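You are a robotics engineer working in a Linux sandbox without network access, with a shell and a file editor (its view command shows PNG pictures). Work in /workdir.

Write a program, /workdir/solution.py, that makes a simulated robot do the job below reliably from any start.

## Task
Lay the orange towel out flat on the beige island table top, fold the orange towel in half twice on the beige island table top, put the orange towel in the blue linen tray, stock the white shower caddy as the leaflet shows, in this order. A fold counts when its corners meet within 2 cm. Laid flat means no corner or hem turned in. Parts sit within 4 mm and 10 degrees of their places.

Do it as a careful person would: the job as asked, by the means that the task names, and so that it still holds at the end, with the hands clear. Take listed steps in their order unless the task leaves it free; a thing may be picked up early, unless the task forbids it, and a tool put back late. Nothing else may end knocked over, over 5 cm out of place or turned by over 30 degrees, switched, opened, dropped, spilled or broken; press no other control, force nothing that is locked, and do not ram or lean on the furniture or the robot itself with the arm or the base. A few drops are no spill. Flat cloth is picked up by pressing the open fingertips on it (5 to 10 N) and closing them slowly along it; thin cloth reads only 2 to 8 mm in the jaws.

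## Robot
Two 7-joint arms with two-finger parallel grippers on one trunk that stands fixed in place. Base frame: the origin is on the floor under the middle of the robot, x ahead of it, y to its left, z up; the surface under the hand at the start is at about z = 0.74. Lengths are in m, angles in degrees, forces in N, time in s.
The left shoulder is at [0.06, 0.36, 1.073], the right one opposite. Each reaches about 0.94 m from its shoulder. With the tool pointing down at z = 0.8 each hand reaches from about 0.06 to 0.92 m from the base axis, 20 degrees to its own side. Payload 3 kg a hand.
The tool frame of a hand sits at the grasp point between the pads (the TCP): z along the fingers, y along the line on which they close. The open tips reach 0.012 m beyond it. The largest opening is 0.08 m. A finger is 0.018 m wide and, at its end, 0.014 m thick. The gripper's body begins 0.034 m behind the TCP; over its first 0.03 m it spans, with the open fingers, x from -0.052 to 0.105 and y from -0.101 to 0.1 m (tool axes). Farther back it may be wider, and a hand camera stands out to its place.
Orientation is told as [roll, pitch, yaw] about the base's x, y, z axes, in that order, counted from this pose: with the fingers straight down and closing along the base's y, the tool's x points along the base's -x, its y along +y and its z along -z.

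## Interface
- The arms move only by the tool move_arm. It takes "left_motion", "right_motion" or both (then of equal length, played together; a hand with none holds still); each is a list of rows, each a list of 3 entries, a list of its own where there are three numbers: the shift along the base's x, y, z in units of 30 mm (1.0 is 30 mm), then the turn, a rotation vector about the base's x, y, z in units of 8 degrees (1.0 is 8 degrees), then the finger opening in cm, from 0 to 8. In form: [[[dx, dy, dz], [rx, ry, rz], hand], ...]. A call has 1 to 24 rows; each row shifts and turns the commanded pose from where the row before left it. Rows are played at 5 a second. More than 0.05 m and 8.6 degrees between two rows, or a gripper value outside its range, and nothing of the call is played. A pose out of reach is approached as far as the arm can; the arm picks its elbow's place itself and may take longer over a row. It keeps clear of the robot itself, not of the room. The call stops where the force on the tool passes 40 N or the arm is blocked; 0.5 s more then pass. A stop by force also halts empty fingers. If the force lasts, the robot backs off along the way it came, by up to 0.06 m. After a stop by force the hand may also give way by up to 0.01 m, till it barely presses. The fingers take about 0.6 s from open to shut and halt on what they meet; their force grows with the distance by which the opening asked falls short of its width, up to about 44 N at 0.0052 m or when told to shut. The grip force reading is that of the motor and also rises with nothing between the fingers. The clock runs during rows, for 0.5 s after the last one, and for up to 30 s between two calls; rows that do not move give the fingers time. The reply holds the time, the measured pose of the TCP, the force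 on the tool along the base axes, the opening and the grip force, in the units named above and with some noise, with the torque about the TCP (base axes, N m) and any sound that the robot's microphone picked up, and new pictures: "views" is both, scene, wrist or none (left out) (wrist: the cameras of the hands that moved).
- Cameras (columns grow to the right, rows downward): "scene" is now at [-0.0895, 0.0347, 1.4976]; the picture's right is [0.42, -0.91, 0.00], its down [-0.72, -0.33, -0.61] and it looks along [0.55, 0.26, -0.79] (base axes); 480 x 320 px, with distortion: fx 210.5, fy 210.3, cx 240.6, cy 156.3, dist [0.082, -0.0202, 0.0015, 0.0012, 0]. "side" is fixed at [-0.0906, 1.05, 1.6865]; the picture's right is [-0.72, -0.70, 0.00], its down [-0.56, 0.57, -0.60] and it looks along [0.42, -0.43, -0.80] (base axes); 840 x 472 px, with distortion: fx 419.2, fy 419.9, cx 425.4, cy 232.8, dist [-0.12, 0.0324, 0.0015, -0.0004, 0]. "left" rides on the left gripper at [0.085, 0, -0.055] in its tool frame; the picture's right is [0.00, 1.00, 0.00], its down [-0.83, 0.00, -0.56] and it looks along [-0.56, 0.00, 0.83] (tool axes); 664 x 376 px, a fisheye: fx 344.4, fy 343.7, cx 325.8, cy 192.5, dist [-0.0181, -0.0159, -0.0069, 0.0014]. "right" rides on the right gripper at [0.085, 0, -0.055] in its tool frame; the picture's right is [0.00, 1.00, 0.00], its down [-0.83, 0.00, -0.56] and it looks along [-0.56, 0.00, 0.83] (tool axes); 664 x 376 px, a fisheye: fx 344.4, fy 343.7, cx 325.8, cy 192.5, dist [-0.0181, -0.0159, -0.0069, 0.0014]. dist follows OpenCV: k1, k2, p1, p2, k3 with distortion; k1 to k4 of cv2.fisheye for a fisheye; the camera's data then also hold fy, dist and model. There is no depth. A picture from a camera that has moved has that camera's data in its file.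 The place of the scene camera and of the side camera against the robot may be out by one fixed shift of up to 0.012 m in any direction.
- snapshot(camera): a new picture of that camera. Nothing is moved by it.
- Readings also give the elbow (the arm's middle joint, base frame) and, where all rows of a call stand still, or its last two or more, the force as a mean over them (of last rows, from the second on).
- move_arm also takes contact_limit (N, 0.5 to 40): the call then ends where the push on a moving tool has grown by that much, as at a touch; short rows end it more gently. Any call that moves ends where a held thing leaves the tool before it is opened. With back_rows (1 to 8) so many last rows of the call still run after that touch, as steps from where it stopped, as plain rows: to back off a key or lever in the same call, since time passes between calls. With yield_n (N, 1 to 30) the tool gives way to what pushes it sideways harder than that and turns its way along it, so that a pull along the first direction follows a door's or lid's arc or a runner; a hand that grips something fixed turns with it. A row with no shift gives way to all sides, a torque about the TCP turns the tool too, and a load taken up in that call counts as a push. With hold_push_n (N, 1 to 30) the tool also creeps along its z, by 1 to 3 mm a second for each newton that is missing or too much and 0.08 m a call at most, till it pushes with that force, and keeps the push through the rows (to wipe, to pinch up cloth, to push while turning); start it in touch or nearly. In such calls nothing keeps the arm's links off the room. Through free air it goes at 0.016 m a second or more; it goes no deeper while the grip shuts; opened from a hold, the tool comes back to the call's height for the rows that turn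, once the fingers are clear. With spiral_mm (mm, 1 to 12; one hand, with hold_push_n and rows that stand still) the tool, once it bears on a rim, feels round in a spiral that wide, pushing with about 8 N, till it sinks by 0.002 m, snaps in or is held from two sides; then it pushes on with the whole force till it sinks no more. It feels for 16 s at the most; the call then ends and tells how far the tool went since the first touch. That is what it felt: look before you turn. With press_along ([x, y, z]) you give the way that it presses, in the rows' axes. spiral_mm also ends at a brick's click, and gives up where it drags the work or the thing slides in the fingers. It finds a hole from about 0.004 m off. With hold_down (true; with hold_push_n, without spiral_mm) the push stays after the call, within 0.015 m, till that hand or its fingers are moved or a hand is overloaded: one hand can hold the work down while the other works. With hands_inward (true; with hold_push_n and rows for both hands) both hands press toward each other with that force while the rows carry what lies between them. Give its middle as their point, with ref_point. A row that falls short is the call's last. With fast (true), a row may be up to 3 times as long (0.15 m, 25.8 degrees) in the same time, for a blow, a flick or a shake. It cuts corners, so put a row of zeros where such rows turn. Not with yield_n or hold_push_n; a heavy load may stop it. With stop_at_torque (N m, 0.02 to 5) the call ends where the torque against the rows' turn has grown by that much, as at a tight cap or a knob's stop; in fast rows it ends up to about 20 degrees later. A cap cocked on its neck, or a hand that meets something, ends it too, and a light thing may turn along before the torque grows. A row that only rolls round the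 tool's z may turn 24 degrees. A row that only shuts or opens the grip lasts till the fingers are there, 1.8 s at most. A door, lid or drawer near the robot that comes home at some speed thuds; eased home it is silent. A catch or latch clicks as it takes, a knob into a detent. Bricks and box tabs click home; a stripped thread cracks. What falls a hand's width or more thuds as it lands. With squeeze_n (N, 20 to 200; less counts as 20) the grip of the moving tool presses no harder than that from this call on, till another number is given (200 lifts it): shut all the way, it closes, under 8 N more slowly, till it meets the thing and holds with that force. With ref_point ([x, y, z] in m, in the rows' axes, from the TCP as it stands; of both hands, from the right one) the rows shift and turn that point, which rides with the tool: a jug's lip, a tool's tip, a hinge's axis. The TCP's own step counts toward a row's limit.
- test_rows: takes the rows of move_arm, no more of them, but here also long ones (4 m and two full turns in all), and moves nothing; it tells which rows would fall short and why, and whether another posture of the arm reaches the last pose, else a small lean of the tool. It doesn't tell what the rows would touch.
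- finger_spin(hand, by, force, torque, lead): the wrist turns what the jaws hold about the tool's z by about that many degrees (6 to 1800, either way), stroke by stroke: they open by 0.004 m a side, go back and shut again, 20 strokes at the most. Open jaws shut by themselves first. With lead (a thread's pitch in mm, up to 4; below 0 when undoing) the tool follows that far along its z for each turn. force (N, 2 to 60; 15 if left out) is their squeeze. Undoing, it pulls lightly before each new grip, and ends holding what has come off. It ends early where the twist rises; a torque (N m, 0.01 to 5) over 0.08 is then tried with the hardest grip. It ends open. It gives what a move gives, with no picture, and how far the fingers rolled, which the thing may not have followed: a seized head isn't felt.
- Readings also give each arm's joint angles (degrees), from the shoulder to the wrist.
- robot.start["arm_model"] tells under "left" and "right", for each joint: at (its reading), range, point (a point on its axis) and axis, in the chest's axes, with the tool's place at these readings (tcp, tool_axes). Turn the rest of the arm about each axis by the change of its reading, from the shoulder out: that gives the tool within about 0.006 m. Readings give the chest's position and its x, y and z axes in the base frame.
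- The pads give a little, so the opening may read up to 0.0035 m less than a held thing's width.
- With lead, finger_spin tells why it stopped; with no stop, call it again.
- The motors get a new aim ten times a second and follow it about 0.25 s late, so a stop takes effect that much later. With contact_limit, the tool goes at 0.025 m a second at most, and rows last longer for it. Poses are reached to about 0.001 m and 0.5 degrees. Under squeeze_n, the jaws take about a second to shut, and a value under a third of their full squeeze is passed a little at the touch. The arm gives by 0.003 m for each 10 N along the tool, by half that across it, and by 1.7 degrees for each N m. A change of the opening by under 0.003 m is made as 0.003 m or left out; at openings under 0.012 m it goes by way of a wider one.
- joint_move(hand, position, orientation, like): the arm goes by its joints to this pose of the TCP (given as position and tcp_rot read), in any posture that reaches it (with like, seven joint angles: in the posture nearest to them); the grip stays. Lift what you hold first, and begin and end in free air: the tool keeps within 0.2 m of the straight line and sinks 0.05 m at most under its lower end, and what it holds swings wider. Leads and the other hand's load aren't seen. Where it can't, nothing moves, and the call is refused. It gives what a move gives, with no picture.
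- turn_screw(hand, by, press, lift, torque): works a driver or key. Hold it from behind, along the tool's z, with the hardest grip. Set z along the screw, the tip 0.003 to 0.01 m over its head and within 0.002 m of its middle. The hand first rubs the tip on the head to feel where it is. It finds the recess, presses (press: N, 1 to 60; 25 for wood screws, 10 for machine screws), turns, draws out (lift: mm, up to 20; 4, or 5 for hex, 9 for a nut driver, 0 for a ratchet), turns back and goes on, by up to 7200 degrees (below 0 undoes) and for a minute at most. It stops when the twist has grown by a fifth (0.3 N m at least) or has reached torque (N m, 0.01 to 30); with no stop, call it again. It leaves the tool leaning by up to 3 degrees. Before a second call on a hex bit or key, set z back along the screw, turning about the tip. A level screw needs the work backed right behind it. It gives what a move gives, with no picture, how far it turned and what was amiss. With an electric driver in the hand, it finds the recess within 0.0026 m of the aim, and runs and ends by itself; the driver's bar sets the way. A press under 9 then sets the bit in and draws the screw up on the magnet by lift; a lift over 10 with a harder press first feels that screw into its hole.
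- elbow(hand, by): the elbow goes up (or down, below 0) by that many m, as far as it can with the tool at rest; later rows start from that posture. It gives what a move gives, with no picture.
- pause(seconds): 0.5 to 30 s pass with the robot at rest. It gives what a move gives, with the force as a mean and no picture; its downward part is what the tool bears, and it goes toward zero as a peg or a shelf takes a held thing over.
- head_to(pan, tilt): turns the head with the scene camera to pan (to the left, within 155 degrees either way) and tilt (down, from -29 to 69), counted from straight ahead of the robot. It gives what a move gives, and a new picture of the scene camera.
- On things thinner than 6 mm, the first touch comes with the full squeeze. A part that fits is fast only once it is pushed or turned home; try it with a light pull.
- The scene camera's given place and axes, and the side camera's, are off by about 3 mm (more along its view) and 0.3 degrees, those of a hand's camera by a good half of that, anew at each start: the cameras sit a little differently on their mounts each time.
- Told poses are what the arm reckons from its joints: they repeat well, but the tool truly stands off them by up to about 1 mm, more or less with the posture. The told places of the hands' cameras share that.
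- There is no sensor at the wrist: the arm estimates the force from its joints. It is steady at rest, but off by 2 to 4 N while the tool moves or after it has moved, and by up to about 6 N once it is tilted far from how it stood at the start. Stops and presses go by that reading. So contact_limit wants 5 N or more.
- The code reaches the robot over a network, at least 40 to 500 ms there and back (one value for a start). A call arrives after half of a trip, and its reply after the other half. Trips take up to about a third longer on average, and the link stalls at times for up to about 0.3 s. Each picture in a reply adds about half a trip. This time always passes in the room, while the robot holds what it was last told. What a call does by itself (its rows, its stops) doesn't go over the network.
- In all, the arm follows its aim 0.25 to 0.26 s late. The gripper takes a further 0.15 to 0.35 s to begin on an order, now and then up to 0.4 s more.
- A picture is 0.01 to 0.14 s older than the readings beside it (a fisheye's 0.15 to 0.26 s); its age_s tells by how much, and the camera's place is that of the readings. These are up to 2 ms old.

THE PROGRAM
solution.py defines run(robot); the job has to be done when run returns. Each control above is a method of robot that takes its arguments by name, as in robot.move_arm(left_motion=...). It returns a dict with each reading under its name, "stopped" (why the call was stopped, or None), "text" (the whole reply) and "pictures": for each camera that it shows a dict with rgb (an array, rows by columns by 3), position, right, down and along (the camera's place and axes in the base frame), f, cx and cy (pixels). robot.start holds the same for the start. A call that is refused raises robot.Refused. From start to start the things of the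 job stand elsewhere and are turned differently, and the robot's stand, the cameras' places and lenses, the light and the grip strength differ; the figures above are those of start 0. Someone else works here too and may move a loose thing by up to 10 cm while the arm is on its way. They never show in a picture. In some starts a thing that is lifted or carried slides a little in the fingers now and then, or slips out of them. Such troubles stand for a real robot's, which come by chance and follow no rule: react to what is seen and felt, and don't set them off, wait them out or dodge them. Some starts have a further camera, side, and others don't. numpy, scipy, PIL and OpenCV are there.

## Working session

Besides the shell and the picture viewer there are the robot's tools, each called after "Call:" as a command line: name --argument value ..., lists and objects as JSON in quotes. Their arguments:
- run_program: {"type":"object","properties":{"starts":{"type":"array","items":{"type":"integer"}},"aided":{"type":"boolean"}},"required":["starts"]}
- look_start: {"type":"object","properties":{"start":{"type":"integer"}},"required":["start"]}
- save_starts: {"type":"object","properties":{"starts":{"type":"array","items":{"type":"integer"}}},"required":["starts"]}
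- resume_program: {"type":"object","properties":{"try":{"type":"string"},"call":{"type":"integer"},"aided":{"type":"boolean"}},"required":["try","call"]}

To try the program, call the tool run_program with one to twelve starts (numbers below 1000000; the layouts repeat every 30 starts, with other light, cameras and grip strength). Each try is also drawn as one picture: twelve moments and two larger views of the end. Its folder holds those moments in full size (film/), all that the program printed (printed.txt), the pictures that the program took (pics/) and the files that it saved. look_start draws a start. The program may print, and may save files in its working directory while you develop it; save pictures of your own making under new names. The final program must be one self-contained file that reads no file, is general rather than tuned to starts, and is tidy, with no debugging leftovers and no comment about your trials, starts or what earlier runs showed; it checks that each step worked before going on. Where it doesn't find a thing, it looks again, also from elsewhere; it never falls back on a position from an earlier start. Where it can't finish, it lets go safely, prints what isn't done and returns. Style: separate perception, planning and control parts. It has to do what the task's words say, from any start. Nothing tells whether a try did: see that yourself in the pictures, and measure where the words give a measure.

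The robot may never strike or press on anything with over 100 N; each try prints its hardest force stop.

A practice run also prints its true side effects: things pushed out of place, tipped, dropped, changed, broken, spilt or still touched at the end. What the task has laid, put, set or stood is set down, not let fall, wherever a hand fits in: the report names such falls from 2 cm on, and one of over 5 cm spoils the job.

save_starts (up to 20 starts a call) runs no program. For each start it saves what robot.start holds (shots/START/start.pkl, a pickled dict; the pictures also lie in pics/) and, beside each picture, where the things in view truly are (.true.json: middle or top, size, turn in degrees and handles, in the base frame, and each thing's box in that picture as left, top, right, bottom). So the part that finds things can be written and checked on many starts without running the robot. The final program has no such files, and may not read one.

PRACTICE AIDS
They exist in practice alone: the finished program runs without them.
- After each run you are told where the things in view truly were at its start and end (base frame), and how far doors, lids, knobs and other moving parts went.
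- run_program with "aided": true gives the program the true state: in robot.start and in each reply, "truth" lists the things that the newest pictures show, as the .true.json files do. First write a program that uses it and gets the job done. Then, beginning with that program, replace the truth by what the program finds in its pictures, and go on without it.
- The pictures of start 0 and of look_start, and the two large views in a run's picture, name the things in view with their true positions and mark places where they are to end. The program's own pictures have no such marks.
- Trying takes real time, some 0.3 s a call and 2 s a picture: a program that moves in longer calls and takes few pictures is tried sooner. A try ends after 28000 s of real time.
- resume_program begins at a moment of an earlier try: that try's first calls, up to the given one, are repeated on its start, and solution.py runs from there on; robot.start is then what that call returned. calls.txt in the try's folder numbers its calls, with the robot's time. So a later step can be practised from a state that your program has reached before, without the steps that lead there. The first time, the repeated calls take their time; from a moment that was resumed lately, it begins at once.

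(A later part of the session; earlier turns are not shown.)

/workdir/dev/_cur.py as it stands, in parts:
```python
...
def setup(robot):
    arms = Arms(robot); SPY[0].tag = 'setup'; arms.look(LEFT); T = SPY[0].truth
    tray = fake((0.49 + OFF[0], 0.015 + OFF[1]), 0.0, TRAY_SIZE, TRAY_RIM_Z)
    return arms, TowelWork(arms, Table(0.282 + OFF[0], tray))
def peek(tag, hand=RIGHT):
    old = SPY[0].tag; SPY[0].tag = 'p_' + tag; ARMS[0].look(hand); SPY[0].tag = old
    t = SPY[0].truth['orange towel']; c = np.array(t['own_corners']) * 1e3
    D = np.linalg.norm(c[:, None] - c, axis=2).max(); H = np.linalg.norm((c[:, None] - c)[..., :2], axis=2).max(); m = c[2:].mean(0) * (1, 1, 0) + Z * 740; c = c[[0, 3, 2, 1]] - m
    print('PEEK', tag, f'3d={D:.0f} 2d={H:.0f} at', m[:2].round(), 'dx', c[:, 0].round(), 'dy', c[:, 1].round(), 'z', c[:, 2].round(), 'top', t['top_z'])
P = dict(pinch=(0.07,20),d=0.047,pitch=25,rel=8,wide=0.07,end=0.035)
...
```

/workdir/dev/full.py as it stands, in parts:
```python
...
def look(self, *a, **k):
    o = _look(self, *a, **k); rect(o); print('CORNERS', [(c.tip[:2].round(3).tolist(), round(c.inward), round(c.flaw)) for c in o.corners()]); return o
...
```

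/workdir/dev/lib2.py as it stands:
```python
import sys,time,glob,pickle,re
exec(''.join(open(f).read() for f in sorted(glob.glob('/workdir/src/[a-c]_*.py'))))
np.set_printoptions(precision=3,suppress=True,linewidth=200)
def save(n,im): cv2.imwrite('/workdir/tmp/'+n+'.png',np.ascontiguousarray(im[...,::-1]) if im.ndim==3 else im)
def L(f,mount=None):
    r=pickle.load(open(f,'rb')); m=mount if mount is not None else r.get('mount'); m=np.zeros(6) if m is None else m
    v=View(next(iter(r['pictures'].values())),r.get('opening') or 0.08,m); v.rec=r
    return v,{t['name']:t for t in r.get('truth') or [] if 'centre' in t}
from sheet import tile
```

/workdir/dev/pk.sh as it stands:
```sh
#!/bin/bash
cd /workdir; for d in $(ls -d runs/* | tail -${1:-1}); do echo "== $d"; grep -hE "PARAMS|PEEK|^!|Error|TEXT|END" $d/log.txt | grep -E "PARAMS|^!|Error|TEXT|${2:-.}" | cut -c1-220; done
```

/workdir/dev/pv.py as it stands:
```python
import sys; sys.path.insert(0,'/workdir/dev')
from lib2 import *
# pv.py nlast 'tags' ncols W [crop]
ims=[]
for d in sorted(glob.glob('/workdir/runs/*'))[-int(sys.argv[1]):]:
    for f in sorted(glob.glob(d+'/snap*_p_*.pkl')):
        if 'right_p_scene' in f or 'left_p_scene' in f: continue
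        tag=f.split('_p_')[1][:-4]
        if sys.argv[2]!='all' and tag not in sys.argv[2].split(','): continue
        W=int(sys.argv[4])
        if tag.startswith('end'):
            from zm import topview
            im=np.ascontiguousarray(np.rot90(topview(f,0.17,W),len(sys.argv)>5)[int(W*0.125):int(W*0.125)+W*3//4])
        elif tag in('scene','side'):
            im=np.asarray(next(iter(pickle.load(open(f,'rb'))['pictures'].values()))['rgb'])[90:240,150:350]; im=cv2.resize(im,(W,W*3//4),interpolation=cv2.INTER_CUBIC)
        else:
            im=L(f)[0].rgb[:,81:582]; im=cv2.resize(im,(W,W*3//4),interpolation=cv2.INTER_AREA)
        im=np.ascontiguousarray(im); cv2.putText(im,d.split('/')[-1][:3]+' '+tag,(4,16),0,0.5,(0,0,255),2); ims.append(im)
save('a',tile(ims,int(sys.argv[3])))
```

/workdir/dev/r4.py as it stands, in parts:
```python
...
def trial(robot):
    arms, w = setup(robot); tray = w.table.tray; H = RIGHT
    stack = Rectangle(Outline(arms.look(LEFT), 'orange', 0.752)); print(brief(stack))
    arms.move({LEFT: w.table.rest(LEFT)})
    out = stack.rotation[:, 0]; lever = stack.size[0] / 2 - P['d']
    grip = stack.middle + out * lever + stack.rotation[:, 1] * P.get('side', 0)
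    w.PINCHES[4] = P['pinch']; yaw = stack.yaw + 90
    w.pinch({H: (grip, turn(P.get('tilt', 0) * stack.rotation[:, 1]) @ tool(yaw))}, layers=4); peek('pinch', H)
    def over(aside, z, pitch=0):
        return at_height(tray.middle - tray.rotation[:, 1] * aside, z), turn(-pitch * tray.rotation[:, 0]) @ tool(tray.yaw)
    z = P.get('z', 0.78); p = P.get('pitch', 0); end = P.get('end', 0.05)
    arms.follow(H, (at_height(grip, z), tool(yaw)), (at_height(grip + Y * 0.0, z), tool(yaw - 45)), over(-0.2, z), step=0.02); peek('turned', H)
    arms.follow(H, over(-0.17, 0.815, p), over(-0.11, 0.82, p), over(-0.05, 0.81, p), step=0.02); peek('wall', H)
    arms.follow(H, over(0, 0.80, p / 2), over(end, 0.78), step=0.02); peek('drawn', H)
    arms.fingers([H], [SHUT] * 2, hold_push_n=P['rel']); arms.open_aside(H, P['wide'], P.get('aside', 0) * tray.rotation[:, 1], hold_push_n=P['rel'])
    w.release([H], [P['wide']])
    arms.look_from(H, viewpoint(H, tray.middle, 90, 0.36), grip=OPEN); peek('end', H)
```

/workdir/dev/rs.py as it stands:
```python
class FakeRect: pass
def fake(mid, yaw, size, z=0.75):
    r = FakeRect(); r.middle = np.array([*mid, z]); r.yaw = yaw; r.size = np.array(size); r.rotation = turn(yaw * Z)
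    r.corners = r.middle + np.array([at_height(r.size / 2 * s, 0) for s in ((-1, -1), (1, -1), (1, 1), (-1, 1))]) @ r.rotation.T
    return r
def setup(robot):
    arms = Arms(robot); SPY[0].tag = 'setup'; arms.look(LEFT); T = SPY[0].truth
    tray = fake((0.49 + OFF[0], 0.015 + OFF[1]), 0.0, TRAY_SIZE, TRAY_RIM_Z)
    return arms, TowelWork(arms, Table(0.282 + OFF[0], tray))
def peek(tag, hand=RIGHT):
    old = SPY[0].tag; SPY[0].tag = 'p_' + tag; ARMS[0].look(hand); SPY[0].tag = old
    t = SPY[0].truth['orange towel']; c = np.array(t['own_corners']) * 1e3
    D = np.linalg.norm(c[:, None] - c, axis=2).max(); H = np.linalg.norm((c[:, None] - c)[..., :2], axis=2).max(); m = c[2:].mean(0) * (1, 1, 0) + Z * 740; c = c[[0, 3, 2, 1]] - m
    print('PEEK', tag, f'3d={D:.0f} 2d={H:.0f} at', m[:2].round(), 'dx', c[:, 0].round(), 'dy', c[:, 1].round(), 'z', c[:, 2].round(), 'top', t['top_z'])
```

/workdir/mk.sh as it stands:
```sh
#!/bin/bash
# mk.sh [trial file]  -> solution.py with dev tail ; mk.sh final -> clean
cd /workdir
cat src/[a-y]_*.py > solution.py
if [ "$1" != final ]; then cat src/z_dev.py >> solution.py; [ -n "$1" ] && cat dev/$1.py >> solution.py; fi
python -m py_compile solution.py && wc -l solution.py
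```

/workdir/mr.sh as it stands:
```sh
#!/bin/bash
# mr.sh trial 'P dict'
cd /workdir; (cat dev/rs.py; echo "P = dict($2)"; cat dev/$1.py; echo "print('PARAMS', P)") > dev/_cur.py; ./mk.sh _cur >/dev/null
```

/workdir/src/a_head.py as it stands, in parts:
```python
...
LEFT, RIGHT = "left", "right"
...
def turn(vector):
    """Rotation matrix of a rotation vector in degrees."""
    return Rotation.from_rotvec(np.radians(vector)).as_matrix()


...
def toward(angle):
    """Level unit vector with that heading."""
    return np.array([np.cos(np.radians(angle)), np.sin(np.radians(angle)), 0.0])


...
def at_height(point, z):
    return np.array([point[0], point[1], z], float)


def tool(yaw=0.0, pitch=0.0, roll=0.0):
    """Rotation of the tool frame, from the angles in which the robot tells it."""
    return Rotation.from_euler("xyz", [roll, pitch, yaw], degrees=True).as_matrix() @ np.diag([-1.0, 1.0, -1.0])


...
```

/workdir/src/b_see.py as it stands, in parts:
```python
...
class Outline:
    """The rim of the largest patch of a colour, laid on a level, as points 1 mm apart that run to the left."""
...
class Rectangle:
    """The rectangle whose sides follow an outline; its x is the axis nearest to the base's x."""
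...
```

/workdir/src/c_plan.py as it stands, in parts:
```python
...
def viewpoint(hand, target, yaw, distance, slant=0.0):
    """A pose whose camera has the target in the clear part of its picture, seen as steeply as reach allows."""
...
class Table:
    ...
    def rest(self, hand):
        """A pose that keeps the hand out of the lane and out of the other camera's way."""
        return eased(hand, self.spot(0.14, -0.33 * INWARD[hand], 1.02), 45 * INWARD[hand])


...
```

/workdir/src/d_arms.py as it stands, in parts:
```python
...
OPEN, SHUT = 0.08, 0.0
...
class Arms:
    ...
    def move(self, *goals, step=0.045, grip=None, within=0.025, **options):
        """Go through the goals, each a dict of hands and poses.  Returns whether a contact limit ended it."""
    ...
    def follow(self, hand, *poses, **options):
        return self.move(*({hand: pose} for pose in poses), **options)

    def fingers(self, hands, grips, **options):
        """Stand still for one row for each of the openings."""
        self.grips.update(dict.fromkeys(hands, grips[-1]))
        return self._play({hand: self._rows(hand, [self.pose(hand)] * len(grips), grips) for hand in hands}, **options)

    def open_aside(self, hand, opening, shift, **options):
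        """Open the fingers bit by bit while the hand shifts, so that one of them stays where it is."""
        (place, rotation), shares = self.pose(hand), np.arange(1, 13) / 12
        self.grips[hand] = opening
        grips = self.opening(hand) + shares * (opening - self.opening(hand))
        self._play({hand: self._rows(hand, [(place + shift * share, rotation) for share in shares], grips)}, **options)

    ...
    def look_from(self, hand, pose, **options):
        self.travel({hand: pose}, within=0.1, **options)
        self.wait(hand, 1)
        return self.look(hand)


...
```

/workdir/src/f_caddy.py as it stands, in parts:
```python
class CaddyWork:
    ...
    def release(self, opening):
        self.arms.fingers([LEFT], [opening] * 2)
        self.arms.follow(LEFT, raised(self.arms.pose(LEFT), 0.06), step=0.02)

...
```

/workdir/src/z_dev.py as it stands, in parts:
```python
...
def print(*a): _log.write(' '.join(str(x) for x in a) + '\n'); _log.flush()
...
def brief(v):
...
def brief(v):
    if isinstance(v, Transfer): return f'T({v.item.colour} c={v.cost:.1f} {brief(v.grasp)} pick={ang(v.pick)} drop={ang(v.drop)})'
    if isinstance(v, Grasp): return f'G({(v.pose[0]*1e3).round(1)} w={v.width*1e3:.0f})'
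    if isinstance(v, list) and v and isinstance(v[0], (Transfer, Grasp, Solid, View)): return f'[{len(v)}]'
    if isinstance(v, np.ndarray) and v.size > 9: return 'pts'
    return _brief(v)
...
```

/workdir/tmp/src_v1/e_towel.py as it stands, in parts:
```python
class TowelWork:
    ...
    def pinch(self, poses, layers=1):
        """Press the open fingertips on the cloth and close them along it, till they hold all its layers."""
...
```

Call:
resume_program --try "050_start180" --call 135 --aided true

```text
start 180: the program ran to its end; ended at 279 s after 22 calls; force stops 0; side effects: none; picture: runs/056_start180/film.png
truly, at the start (base frame, m): orange towel middle [0.525, 0.354, 0.763], its own corners [[0.516, 0.32, 0.742], [0.643, 0.255, 0.752], [0.636, 0.3, 0.773], [0.398, 0.368, 0.743]], 24% lying open; beige island table top top [0.674, 0.485, 0.74], turned -90.0 degrees; blue linen tray top [0.49, 0.015, 0.744], turned -90.0 degrees; green shampoo bottle middle [0.498, 0.566, 0.797], turned -45.0 degrees; blue shower gel bottle middle [0.416, 0.884, 0.757], turned -179.0 degrees; orange lotion bottle middle [0.384, 0.648, 0.797], turned -7.0 degrees; purple deodorant bottle middle [0.331, 0.735, 0.787], turned 111.0 degrees; pink soap bar middle [0.354, 0.837, 0.769], turned -70.0 degrees; yellow nail brush middle [0.326, 0.61, 0.773], turned -104.0 degrees; blue linen tray middle [0.49, 0.015, 0.757], turned -90.0 degrees
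truly, at the end (base frame, m): orange towel middle [0.485, 0.02, 0.756], its own corners [[0.372, 0.071, 0.747], [0.369, 0.079, 0.765], [0.369, 0.092, 0.754], [0.365, 0.087, 0.751]], 26% lying open; beige island table top top [0.674, 0.485, 0.74], turned -90.0 degrees; blue linen tray top [0.49, 0.015, 0.744], turned -90.0 degrees; green shampoo bottle middle [0.498, 0.566, 0.797], turned -45.0 degrees; blue shower gel bottle middle [0.416, 0.884, 0.757], turned -179.0 degrees; orange lotion bottle middle [0.384, 0.648, 0.797], turned -7.0 degrees; purple deodorant bottle middle [0.331, 0.735, 0.787], turned 111.0 degrees; pink soap bar middle [0.354, 0.837, 0.769], turned -70.0 degrees; yellow nail brush middle [0.326, 0.61, 0.773], turned -104.0 degrees; shower stock board middle [0.475, 0.685, 0.745], turned -90.0 degrees; white shower caddy middle [0.561, 0.7, 0.767], turned -90.0 degrees; blue linen tray middle [0.49, 0.015, 0.757], turned -90.0 degrees
```

```bash
cd /workdir; dev/pk.sh 1; grep -h hold_push $(ls -d runs/* | tail -1)/log.txt | sed 's/j=\[[^]]*\]//g';  python dev/pv.py 1 wall,end 4 330 r
```

```text
== runs/056_start180
PARAMS {'pinch': (0.07, 20), 'd': 0.047, 'pitch': 25, 'rel': 8, 'wide': 0.07, 'end': 0.035}
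PEEK pinch 3d=18 2d=16 at [404. 176.] dx [14.  2. -2. 10.] dy [ 0. -2.  2. -4.] z [ 3.  8. 12. 20.] top 0.791
PEEK turned 3d=19 2d=17 at [361. 282.] dx [ 2. -2.  2.  1.] dy [-14.  -4.   4.  -8.] z [ 3.  9. 11. 21.] top 0.793
PEEK wall 3d=42 2d=15 at [366. 125.] dx [ 7. -2.  2. -1.] dy [-11.  -3.   3. -11.] z [ 9. 41. 47. 50.] top 0.83
PEEK drawn 3d=22 2d=21 at [371.  72.] dx [ 3. -2.  2.  1.] dy [-18.  -2.   2. -10.] z [ 7. 12. 15. 25.] top 0.799
PEEK end 3d=22 2d=21 at [367.  90.] dx [ 5. -2.  2.  2.] dy [-18.  -2.   2. -10.] z [ 7. 11. 14. 25.] top 0.782
END 279.1 real=110
  7 t=252 m {'hold_push_n': 20} r: [0.493, 0.2918, 0.763] [0.2, -0.9, 90.4] F[-3.7, -3.8, 19.8] o=0.0193  
  15 t=262 m {'hold_push_n': 8} r: [0.49, -0.0196, 0.7772] [0.0, -0.1, 0.2] F[-0.2, -0.9, 2.5] o=0.0143  
  16 t=273 m {'hold_push_n': 8} r: [0.4908, -0.0197, 0.7689] [0.6, -0.1, 0.3] F[0.6, -1.9, 6.7] o=0.0697  
```

```bash
cd /workdir && python - <<'E'
s=open('dev/r4.py').read()
s=s.replace("    def over(aside, z, pitch=0):\n        return at_height(tray.middle - tray.rotation[:, 1] * aside, z)","    def over(aside, z, pitch=0):\n        return at_height(tray.middle - tray.rotation[:, 1] * aside + tray.rotation[:, 0] * P.get('side', 0), z)")
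s=s.replace("over(-0.17, 0.815, p), over(-0.11, 0.82, p), over(-0.05, 0.81, p)","over(-0.19, P.get('h', 0.82), p), over(-0.11, P.get('h', 0.82), p), over(-0.05, P.get('h', 0.82) - 0.005, p)").replace("over(0, 0.80, p / 2)","over(end - 0.03, P.get('h', 0.82) - 0.02, p / 2)")
open('dev/r4.py','w').write(s)
E
./mr.sh r4 "pinch=(0.07,20),d=0.078,pitch=0,rel=8,wide=0.07,end=0.0,h=0.835"
```

```text
(no output)
```

Call:
resume_program --try "050_start180" --call 135 --aided true

```text
start 180: the program ran to its end; ended at 275 s after 22 calls; force stops 0; side effects: none; picture: runs/057_start180/film.png
truly, at the start (base frame, m): orange towel middle [0.525, 0.354, 0.763], its own corners [[0.516, 0.32, 0.742], [0.643, 0.255, 0.752], [0.636, 0.3, 0.773], [0.398, 0.368, 0.743]], 24% lying open; beige island table top top [0.674, 0.485, 0.74], turned -90.0 degrees; blue linen tray top [0.49, 0.015, 0.744], turned -90.0 degrees; green shampoo bottle middle [0.498, 0.566, 0.797], turned -45.0 degrees; blue shower gel bottle middle [0.416, 0.884, 0.757], turned -179.0 degrees; orange lotion bottle middle [0.384, 0.648, 0.797], turned -7.0 degrees; purple deodorant bottle middle [0.331, 0.735, 0.787], turned 111.0 degrees; pink soap bar middle [0.354, 0.837, 0.769], turned -70.0 degrees; yellow nail brush middle [0.326, 0.61, 0.773], turned -104.0 degrees; blue linen tray middle [0.49, 0.015, 0.757], turned -90.0 degrees
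truly, at the end (base frame, m): orange towel middle [0.487, 0.051, 0.767], its own corners [[0.388, 0.104, 0.747], [0.382, 0.092, 0.766], [0.385, 0.108, 0.758], [0.373, 0.105, 0.753]], 18% lying open; beige island table top top [0.674, 0.485, 0.74], turned -90.0 degrees; blue linen tray top [0.49, 0.015, 0.744], turned -90.0 degrees; green shampoo bottle middle [0.498, 0.566, 0.797], turned -45.0 degrees; blue shower gel bottle middle [0.416, 0.884, 0.757], turned -179.0 degrees; orange lotion bottle middle [0.384, 0.648, 0.797], turned -7.0 degrees; purple deodorant bottle middle [0.331, 0.735, 0.787], turned 111.0 degrees; pink soap bar middle [0.354, 0.837, 0.769], turned -70.0 degrees; yellow nail brush middle [0.326, 0.61, 0.773], turned -104.0 degrees; shower stock board middle [0.475, 0.685, 0.745], turned -90.0 degrees; white shower caddy middle [0.561, 0.7, 0.767], turned -90.0 degrees; blue linen tray middle [0.49, 0.015, 0.757], turned -90.0 degrees
```

```bash
cd /workdir && ./mr.sh r4 "pinch=(0.07,20),d=0.047,pitch=25,rel=8,wide=0.07,end=0.04,side=-0.035,h=0.845"
```

```text
(no output)
```

Call:
resume_program --try "050_start180" --call 135 --aided true

```text
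start 180: the program ran to its end; ended at 277 s after 22 calls; force stops 0; side effects: none; picture: runs/058_start180/film.png
truly, at the start (base frame, m): orange towel middle [0.525, 0.354, 0.763], its own corners [[0.516, 0.32, 0.742], [0.643, 0.255, 0.752], [0.636, 0.3, 0.773], [0.398, 0.368, 0.743]], 24% lying open; beige island table top top [0.674, 0.485, 0.74], turned -90.0 degrees; blue linen tray top [0.49, 0.015, 0.744], turned -90.0 degrees; green shampoo bottle middle [0.498, 0.566, 0.797], turned -45.0 degrees; blue shower gel bottle middle [0.416, 0.884, 0.757], turned -179.0 degrees; orange lotion bottle middle [0.384, 0.648, 0.797], turned -7.0 degrees; purple deodorant bottle middle [0.331, 0.735, 0.787], turned 111.0 degrees; pink soap bar middle [0.354, 0.837, 0.769], turned -70.0 degrees; yellow nail brush middle [0.326, 0.61, 0.773], turned -104.0 degrees; blue linen tray middle [0.49, 0.015, 0.757], turned -90.0 degrees
truly, at the end (base frame, m): orange towel middle [0.474, 0.033, 0.759], its own corners [[0.348, 0.109, 0.749], [0.361, 0.064, 0.765], [0.357, 0.076, 0.759], [0.358, 0.072, 0.753]], 26% lying open; beige island table top top [0.674, 0.485, 0.74], turned -90.0 degrees; blue linen tray top [0.49, 0.015, 0.744], turned -90.0 degrees; green shampoo bottle middle [0.498, 0.566, 0.797], turned -45.0 degrees; blue shower gel bottle middle [0.416, 0.884, 0.757], turned -179.0 degrees; orange lotion bottle middle [0.384, 0.648, 0.797], turned -7.0 degrees; purple deodorant bottle middle [0.331, 0.735, 0.787], turned 111.0 degrees; pink soap bar middle [0.354, 0.837, 0.769], turned -70.0 degrees; yellow nail brush middle [0.326, 0.61, 0.773], turned -104.0 degrees; shower stock board middle [0.475, 0.685, 0.745], turned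 -90.0 degrees; white shower caddy middle [0.561, 0.7, 0.767], turned -90.0 degrees; blue linen tray middle [0.49, 0.015, 0.757], turned -90.0 degrees
```

```bash
cd /workdir; dev/pk.sh 2; python dev/pv.py 3 end 3 330 r
```

```text
== runs/057_start180
PARAMS {'pinch': (0.07, 20), 'd': 0.078, 'pitch': 0, 'rel': 8, 'wide': 0.07, 'end': 0.0, 'h': 0.835}
PEEK pinch 3d=18 2d=15 at [393. 184.] dx [12.  2. -2. 11.] dy [-2. -2.  2. -4.] z [ 3.  9. 11. 21.] top 0.783
PEEK turned 3d=19 2d=18 at [372. 268.] dx [ 0. -2.  2.  2.] dy [-15.  -3.   3.  -8.] z [ 3.  8. 10. 19.] top 0.788
PEEK wall 3d=16 2d=13 at [392. 137.] dx [ 3. -6.  6.  1.] dy [-10.  -1.   1. -11.] z [38. 45. 48. 54.] top 0.841
PEEK drawn 3d=26 2d=16 at [392.  88.] dx [ 6. -6.  6.  4.] dy [ -5.   0.   0. -13.] z [ 7. 15. 18. 32.] top 0.803
PEEK end 3d=23 2d=16 at [379. 106.] dx [ 9. -6.  6.  3.] dy [ -2.  -2.   2. -14.] z [ 7. 13. 18. 26.] top 0.801
END 274.7 real=148
== runs/058_start180
PARAMS {'pinch': (0.07, 20), 'd': 0.047, 'pitch': 25, 'rel': 8, 'wide': 0.07, 'end': 0.04, 'side': -0.035, 'h': 0.845}
PEEK pinch 3d=19 2d=15 at [398. 177.] dx [12.  2. -2. 12.] dy [-1. -2.  2.  0.] z [ 3.  9. 12. 22.] top 0.776
PEEK turned 3d=19 2d=16 at [356. 292.] dx [ 2. -2.  2.  4.] dy [-12.  -4.   4. -10.] z [ 3.  9. 12. 22.] top 0.78
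PEEK wall 3d=49 2d=49 at [354. 104.] dx [-18.  -1.   1.   3.] dy [ 30.  -2.   2. -14.] z [40. 35. 41. 45.] top 0.851
PEEK drawn 3d=52 2d=50 at [356.  52.] dx [-12.  -0.   0.   4.] dy [ 35.  -2.   2. -12.] z [ 9. 13. 19. 26.] top 0.799
PEEK end 3d=49 2d=47 at [358.  74.] dx [-10.   0.  -0.   4.] dy [ 35.  -2.   2. -10.] z [ 9. 13. 19. 25.] top 0.792
END 276.8 real=148
```

View /workdir/tmp/a.png

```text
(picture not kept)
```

```bash
cd /workdir; for r in 054 055 056 057 058; do echo $r $(grep -oE "o=0.0[0-3][0-9]+" runs/${r}_*/log.txt | tr '\n' ' '); done; cat > dev/r5.py <<'E'
OFF = P.get('off', (0, 0))
def trial(robot):
    arms, w = setup(robot); tray = w.table.tray; H = RIGHT
    stack = Rectangle(Outline(arms.look(LEFT), 'orange', 0.752)); print(brief(stack))
    arms.move({LEFT: w.table.rest(LEFT)})
    out = stack.rotation[:, 0]; lever = stack.size[0] / 2 - P['d']
    grip = stack.middle + out * lever + stack.rotation[:, 1] * P.get('side', 0)
    w.PINCHES[4] = P['pinch']; yaw = stack.yaw + 90
    w.pinch({H: (grip, turn(P.get('tilt', 0) * stack.rotation[:, 1]) @ tool(yaw))}, layers=4); peek('pinch', H)
    def over(past, z, pitch=0):
        return at_height(tray.middle + tray.rotation[:, 1] * (0.11 - past) + tray.rotation[:, 0] * P.get('side', 0), z), turn(-pitch * tray.rotation[:, 0]) @ tool(tray.yaw)
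    z = 0.776
    arms.follow(H, (at_height(grip, z), tool(yaw)), (at_height(grip, z), tool(yaw - 45)), over(-0.09, z), step=0.02); peek('turned', H)
    path = P['path']
    arms.follow(H, *(over(*p) for p in path[:2]), step=0.02); peek('wall', H)
    arms.follow(H, *(over(*p) for p in path[2:4]), step=0.02); peek('rim', H)
    arms.follow(H, *(over(*p) for p in path[4:]), step=0.02); peek('drawn', H)
    arms.fingers([H], [SHUT] * 2, hold_push_n=P['rel']); arms.open_aside(H, P['wide'], P.get('aside', 0) * tray.rotation[:, 1], hold_push_n=P['rel'])
    w.release([H], [P['wide']])
    arms.look_from(H, viewpoint(H, tray.middle, 90, 0.36), grip=OPEN); peek('end', H)
E
./mr.sh r5 "pinch=(0.07,20),d=0.047,rel=8,wide=0.07,path=[(-0.045,0.812,20),(0.02,0.81,18),(0.05,0.80,0),(0.10,0.798,-5),(0.13,0.79,-5),(0.155,0.777,-8)]"
```

```text
054 o=0.0171 o=0.0165 o=0.016 o=0.016 o=0.0157
055 o=0.0171 o=0.0146 o=0.0146 o=0.0143
056 o=0.0193 o=0.0171 o=0.0162 o=0.0143 o=0.0143
057 o=0.0168 o=0.0132 o=0.0129 o=0.0132 o=0.0132
058 o=0.0162 o=0.0134 o=0.0129 o=0.0112 o=0.0112
```

Call:
resume_program --try "050_start180" --call 135 --aided true

```text
start 180: the program ran to its end; ended at 282 s after 24 calls; force stops 0; side effects: none; picture: runs/059_start180/film.png
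truly, at the start (base frame, m): orange towel middle [0.525, 0.354, 0.763], its own corners [[0.516, 0.32, 0.742], [0.643, 0.255, 0.752], [0.636, 0.3, 0.773], [0.398, 0.368, 0.743]], 24% lying open; beige island table top top [0.674, 0.485, 0.74], turned -90.0 degrees; blue linen tray top [0.49, 0.015, 0.744], turned -90.0 degrees; green shampoo bottle middle [0.498, 0.566, 0.797], turned -45.0 degrees; blue shower gel bottle middle [0.416, 0.884, 0.757], turned -179.0 degrees; orange lotion bottle middle [0.384, 0.648, 0.797], turned -7.0 degrees; purple deodorant bottle middle [0.331, 0.735, 0.787], turned 111.0 degrees; pink soap bar middle [0.354, 0.837, 0.769], turned -70.0 degrees; yellow nail brush middle [0.326, 0.61, 0.773], turned -104.0 degrees; blue linen tray middle [0.49, 0.015, 0.757], turned -90.0 degrees
truly, at the end (base frame, m): orange towel middle [0.485, 0.006, 0.768], its own corners [[0.37, 0.053, 0.777], [0.361, 0.033, 0.782], [0.361, 0.045, 0.786], [0.359, 0.045, 0.776]], 21% lying open; beige island table top top [0.674, 0.485, 0.74], turned -90.0 degrees; blue linen tray top [0.485, -0.058, 0.744], turned -93.0 degrees; green shampoo bottle middle [0.498, 0.566, 0.797], turned -45.0 degrees; blue shower gel bottle middle [0.416, 0.884, 0.757], turned -179.0 degrees; orange lotion bottle middle [0.384, 0.648, 0.797], turned -7.0 degrees; purple deodorant bottle middle [0.331, 0.735, 0.787], turned 111.0 degrees; pink soap bar middle [0.354, 0.837, 0.769], turned -70.0 degrees; yellow nail brush middle [0.326, 0.61, 0.773], turned -104.0 degrees; shower stock board middle [0.475, 0.685, 0.745], turned -90.0 degrees; white shower caddy middle [0.561, 0.7, 0.767], turned -90.0 degrees; blue linen tray middle [0.485, -0.058, 0.757], turned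 -93.0 degrees
```

```bash
cd /workdir; dev/pk.sh 1; grep -oE "o=0.0[0-3][0-9]+" $(ls -d runs/* | tail -1)/log.txt | tr '\n' ' '
```

```text
== runs/059_start180
PARAMS {'pinch': (0.07, 20), 'd': 0.047, 'rel': 8, 'wide': 0.07, 'path': [(-0.045, 0.812, 20), (0.02, 0.81, 18), (0.05, 0.8, 0), (0.1, 0.798, -5), (0.13, 0.79, -5), (0.155, 0.777, -8)]}
PEEK pinch 3d=19 2d=16 at [402. 176.] dx [12.  2. -2. 12.] dy [ 0. -2.  2. -3.] z [ 3.  9. 12. 22.] top 0.792
PEEK turned 3d=19 2d=15 at [362. 293.] dx [ 2. -2.  2.  2.] dy [-12.  -3.   3. -10.] z [ 3.  9. 12. 22.] top 0.795
PEEK wall 3d=19 2d=17 at [370. 176.] dx [ 2. -2.  2.  0.] dy [-14.  -3.   3.  -9.] z [ 3.  8. 11. 21.] top 0.83
PEEK rim 3d=24 2d=14 at [380. 116.] dx [ 2. -2.  2. -2.] dy [ -8.  -2.   2. -12.] z [ 3.  6. 11. 26.] top 0.82
PEEK drawn 3d=25 2d=24 at [364.  48.] dx [12.  0. -0. -0.] dy [  6.   0.  -0. -14.] z [31. 28. 36. 37.] top 0.813
PEEK end 3d=22 2d=22 at [360.  45.] dx [10. -1.  1.  1.] dy [  8.   0.   0. -12.] z [37. 36. 46. 42.] top 0.816
END 281.5 real=131
o=0.0179 o=0.0157 o=0.0151 o=0.0151 o=0.0151 o=0.0151 
```

```bash
cd /workdir && cat > dev/r6.py <<'E'
OFF = P.get('off', (0, 0))
def trial(robot):
    arms, w = setup(robot); tray = w.table.tray; H = RIGHT
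    stack = Rectangle(Outline(arms.look(LEFT), 'orange', 0.752)); print(brief(stack))
    arms.move({LEFT: w.table.rest(LEFT)})
    out = stack.rotation[:, 0]; lever = stack.size[0] / 2 - P['d']
    grip = stack.middle + out * lever + stack.rotation[:, 1] * P.get('side', 0)
    w.PINCHES[4] = P['pinch']
    w.pinch({H: (grip, tool(stack.yaw + 90))}, layers=4); peek('pinch', H)
    def held(base, yaw, ahead, z, pitch):
        return at_height(base + toward(yaw) * ahead, z), turn(-pitch * toward(yaw + 90)) @ tool(yaw + 90)
    T = P['T']; top = P.get('top', 0.90)
    arms.follow(H, *(held(grip, stack.yaw, *p) for p in ((0, 0.79, T * 0.3), (-0.01, 0.82, T * 0.65), (-0.025, 0.85, T), (-0.03, top, T))), step=0.02); peek('hang', H)
    SPY[0].tag='p_scene'; robot.snapshot(camera='scene')
    base = tray.middle - tray.rotation[:, 0] * P.get('side', 0); yaw = tray.yaw + 90
    arms.follow(H, held(base, yaw, -0.04, top, T), step=0.03); peek('over', H)
    E = P.get('E', 0)
    arms.follow(H, *(held(base, yaw, *p) for p in ((-0.035, 0.86, T), (-0.015, 0.835, T * 0.7 + E * 0.3), (0.01, 0.81, T * 0.35 + E * 0.65), (P.get('end', 0.035), 0.779, E))), step=0.015); peek('drawn', H)
    arms.fingers([H], [SHUT] * 2, hold_push_n=P['rel']); arms.open_aside(H, P['wide'], P.get('aside', 0) * tray.rotation[:, 1], hold_push_n=P['rel'])
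    w.release([H], [P['wide']])
    arms.look_from(H, viewpoint(H, tray.middle, 90, 0.36), grip=OPEN); peek('end', H)
E
./mr.sh r6 "pinch=(0.076,22),d=0.05,rel=8,wide=0.07,T=55"
```

```text
(no output)
```

Call:
resume_program --try "050_start180" --call 135 --aided true

```text
start 180: the program ran to its end; ended at 260 s after 14 calls; force stops 0; side effects: sc towel is still touched; picture: runs/060_start180/film.png
truly, at the start (base frame, m): orange towel middle [0.525, 0.354, 0.763], its own corners [[0.516, 0.32, 0.742], [0.643, 0.255, 0.752], [0.636, 0.3, 0.773], [0.398, 0.368, 0.743]], 24% lying open; beige island table top top [0.674, 0.485, 0.74], turned -90.0 degrees; blue linen tray top [0.49, 0.015, 0.744], turned -90.0 degrees; green shampoo bottle middle [0.498, 0.566, 0.797], turned -45.0 degrees; blue shower gel bottle middle [0.416, 0.884, 0.757], turned -179.0 degrees; orange lotion bottle middle [0.384, 0.648, 0.797], turned -7.0 degrees; purple deodorant bottle middle [0.331, 0.735, 0.787], turned 111.0 degrees; pink soap bar middle [0.354, 0.837, 0.769], turned -70.0 degrees; yellow nail brush middle [0.326, 0.61, 0.773], turned -104.0 degrees; blue linen tray middle [0.49, 0.015, 0.757], turned -90.0 degrees
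truly, at the end (base frame, m): orange towel middle [0.49, 0.01, 0.776], its own corners [[0.548, -0.006, 0.748], [0.534, -0.061, 0.747], [0.52, -0.065, 0.747], [0.52, -0.053, 0.747]], 17% lying open; beige island table top top [0.674, 0.485, 0.74], turned -90.0 degrees; blue linen tray top [0.49, 0.015, 0.744], turned -90.0 degrees; green shampoo bottle middle [0.498, 0.566, 0.797], turned -45.0 degrees; blue shower gel bottle middle [0.416, 0.884, 0.757], turned -179.0 degrees; orange lotion bottle middle [0.384, 0.648, 0.797], turned -7.0 degrees; purple deodorant bottle middle [0.331, 0.735, 0.787], turned 111.0 degrees; pink soap bar middle [0.354, 0.837, 0.769], turned -70.0 degrees; yellow nail brush middle [0.326, 0.61, 0.773], turned -104.0 degrees; blue linen tray middle [0.49, 0.015, 0.757], turned -90.0 degrees; shower stock board middle [0.475, 0.685, 0.745], turned -90.0 degrees; white shower caddy middle [0.561, 0.7, 0.767], turned -90.0 degrees
```

```bash
cd /workdir; dev/pk.sh 1; grep -oE "o=0.0[0-3][0-9]+" $(ls -d runs/* | tail -1)/log.txt | tr '\n' ' '; python dev/pv.py 1 hang,scene,drawn,end 4 330 r
```

```text
== runs/060_start180
PARAMS {'pinch': (0.076, 22), 'd': 0.05, 'rel': 8, 'wide': 0.07, 'T': 55}
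PEEK pinch 3d=18 2d=15 at [402. 178.] dx [12.  2. -2. 10.] dy [-1. -2.  2. -4.] z [ 3.  8. 12. 20.] top 0.785
PEEK hang 3d=82 2d=80 at [423. 238.] dx [ 69.   2.  -2. -11.] dy [-12.  -0.   0. -14.] z [11.  7. 12. 27.] top 0.898
PEEK over 3d=70 2d=69 at [525. -42.] dx [12. -1.  1. 12.] dy [ 55.   3.  -3. -14.] z [22. 15. 21. 35.] top 0.912
    TEXT right hand out of reach, approached as far as the arm can: row 9 (row 9: joint 5, 6 at its end (1 is at the shoulder); short by 0.005 m and 3.0 degrees)
END 260.4 real=95
o=0.0188 o=0.0157 o=0.0134 o=0.0129 
```

View /workdir/tmp/a.png

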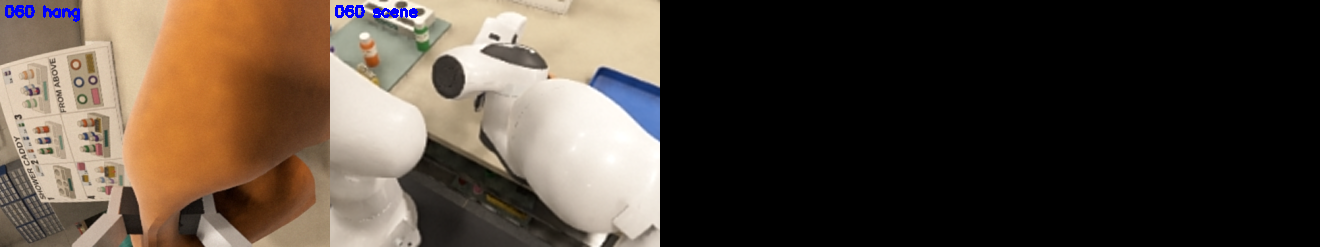

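```bash
cd /workdir && python - <<'E'
s=open('dev/r6.py').read()
a=s.index("    T = P['T']"); b=s.index("    arms.fingers([H], [SHUT] * 2")
s=s[:a]+"""    top = 0.89
    arms.follow(H, *(held(grip, stack.yaw, *p) for p in ((0, 0.79, 0), (-0.015, 0.83, 0), (-0.02, top, 0))), step=0.025); peek('hang', H)
    base = tray.middle + tray.rotation[:, 0] * P.get('side', 0); yaw = tray.yaw - 90
    arms.follow(H, held(base, yaw, P['path'][0][0], top, 0), step=0.03)
    arms.follow(H, *(held(base, yaw, *p) for p in P['path']), step=0.012); peek('drawn', H)
"""+s[b:]
open('dev/r6.py','w').write(s)
E
./mr.sh r6 "pinch=(0.07,20),d=0.06,rel=8,wide=0.07,path=[(-0.04,0.845,0),(-0.005,0.82,0),(0.025,0.80,0),(0.025,0.777,0)]"
```

```text
(no output)
```

Call:
resume_program --try "050_start180" --call 135 --aided true

```text
start 180: the program ran to its end; ended at 272 s after 21 calls; force stops 0; side effects: none; picture: runs/061_start180/film.png
truly, at the start (base frame, m): orange towel middle [0.525, 0.354, 0.763], its own corners [[0.516, 0.32, 0.742], [0.643, 0.255, 0.752], [0.636, 0.3, 0.773], [0.398, 0.368, 0.743]], 24% lying open; beige island table top top [0.674, 0.485, 0.74], turned -90.0 degrees; blue linen tray top [0.49, 0.015, 0.744], turned -90.0 degrees; green shampoo bottle middle [0.498, 0.566, 0.797], turned -45.0 degrees; blue shower gel bottle middle [0.416, 0.884, 0.757], turned -179.0 degrees; orange lotion bottle middle [0.384, 0.648, 0.797], turned -7.0 degrees; purple deodorant bottle middle [0.331, 0.735, 0.787], turned 111.0 degrees; pink soap bar middle [0.354, 0.837, 0.769], turned -70.0 degrees; yellow nail brush middle [0.326, 0.61, 0.773], turned -104.0 degrees; blue linen tray middle [0.49, 0.015, 0.757], turned -90.0 degrees
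truly, at the end (base frame, m): orange towel middle [0.483, 0.006, 0.756], its own corners [[0.37, 0.065, 0.747], [0.367, 0.06, 0.766], [0.373, 0.077, 0.758], [0.368, 0.076, 0.752]], 26% lying open; beige island table top top [0.674, 0.485, 0.74], turned -90.0 degrees; blue linen tray top [0.49, 0.015, 0.744], turned -90.0 degrees; green shampoo bottle middle [0.498, 0.566, 0.797], turned -45.0 degrees; blue shower gel bottle middle [0.416, 0.884, 0.757], turned -179.0 degrees; orange lotion bottle middle [0.384, 0.648, 0.797], turned -7.0 degrees; purple deodorant bottle middle [0.331, 0.735, 0.787], turned 111.0 degrees; pink soap bar middle [0.354, 0.837, 0.769], turned -70.0 degrees; yellow nail brush middle [0.326, 0.61, 0.773], turned -104.0 degrees; shower stock board middle [0.475, 0.685, 0.745], turned -90.0 degrees; white shower caddy middle [0.561, 0.7, 0.767], turned -90.0 degrees; blue linen tray middle [0.49, 0.015, 0.757], turned -90.0 degrees
```

```bash
cd /workdir; dev/pk.sh 1; grep -oE "o=0.0[0-3][0-9]+" $(ls -d runs/* | tail -1)/log.txt | tr '\n' ' '; python dev/pv.py 1 pinch,hang,drawn,end 4 330 r
```

```text
== runs/061_start180
PARAMS {'pinch': (0.07, 20), 'd': 0.06, 'rel': 8, 'wide': 0.07, 'path': [(-0.04, 0.845, 0), (-0.005, 0.82, 0), (0.025, 0.8, 0), (0.025, 0.777, 0)]}
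PEEK pinch 3d=18 2d=16 at [398. 182.] dx [12.  2. -2. 10.] dy [-2. -2.  2. -6.] z [ 3.  8. 12. 20.] top 0.785
PEEK hang 3d=32 2d=15 at [399. 192.] dx [ 9.  1. -1. -3.] dy [ 4. -3.  3. -5.] z [45. 46. 51. 73.] top 0.893
PEEK drawn 3d=21 2d=21 at [380.  72.] dx [-2. -3.  3. -7.] dy [-10.  -0.   0. -18.] z [ 7. 14. 19. 24.] top 0.795
PEEK end 3d=21 2d=18 at [370.  76.] dx [-0. -2.  2. -4.] dy [-12.  -0.   0. -16.] z [ 7. 12. 18. 26.] top 0.776
END 271.4 real=122
o=0.0168 o=0.0151 o=0.0134 o=0.0134 o=0.0134 
```

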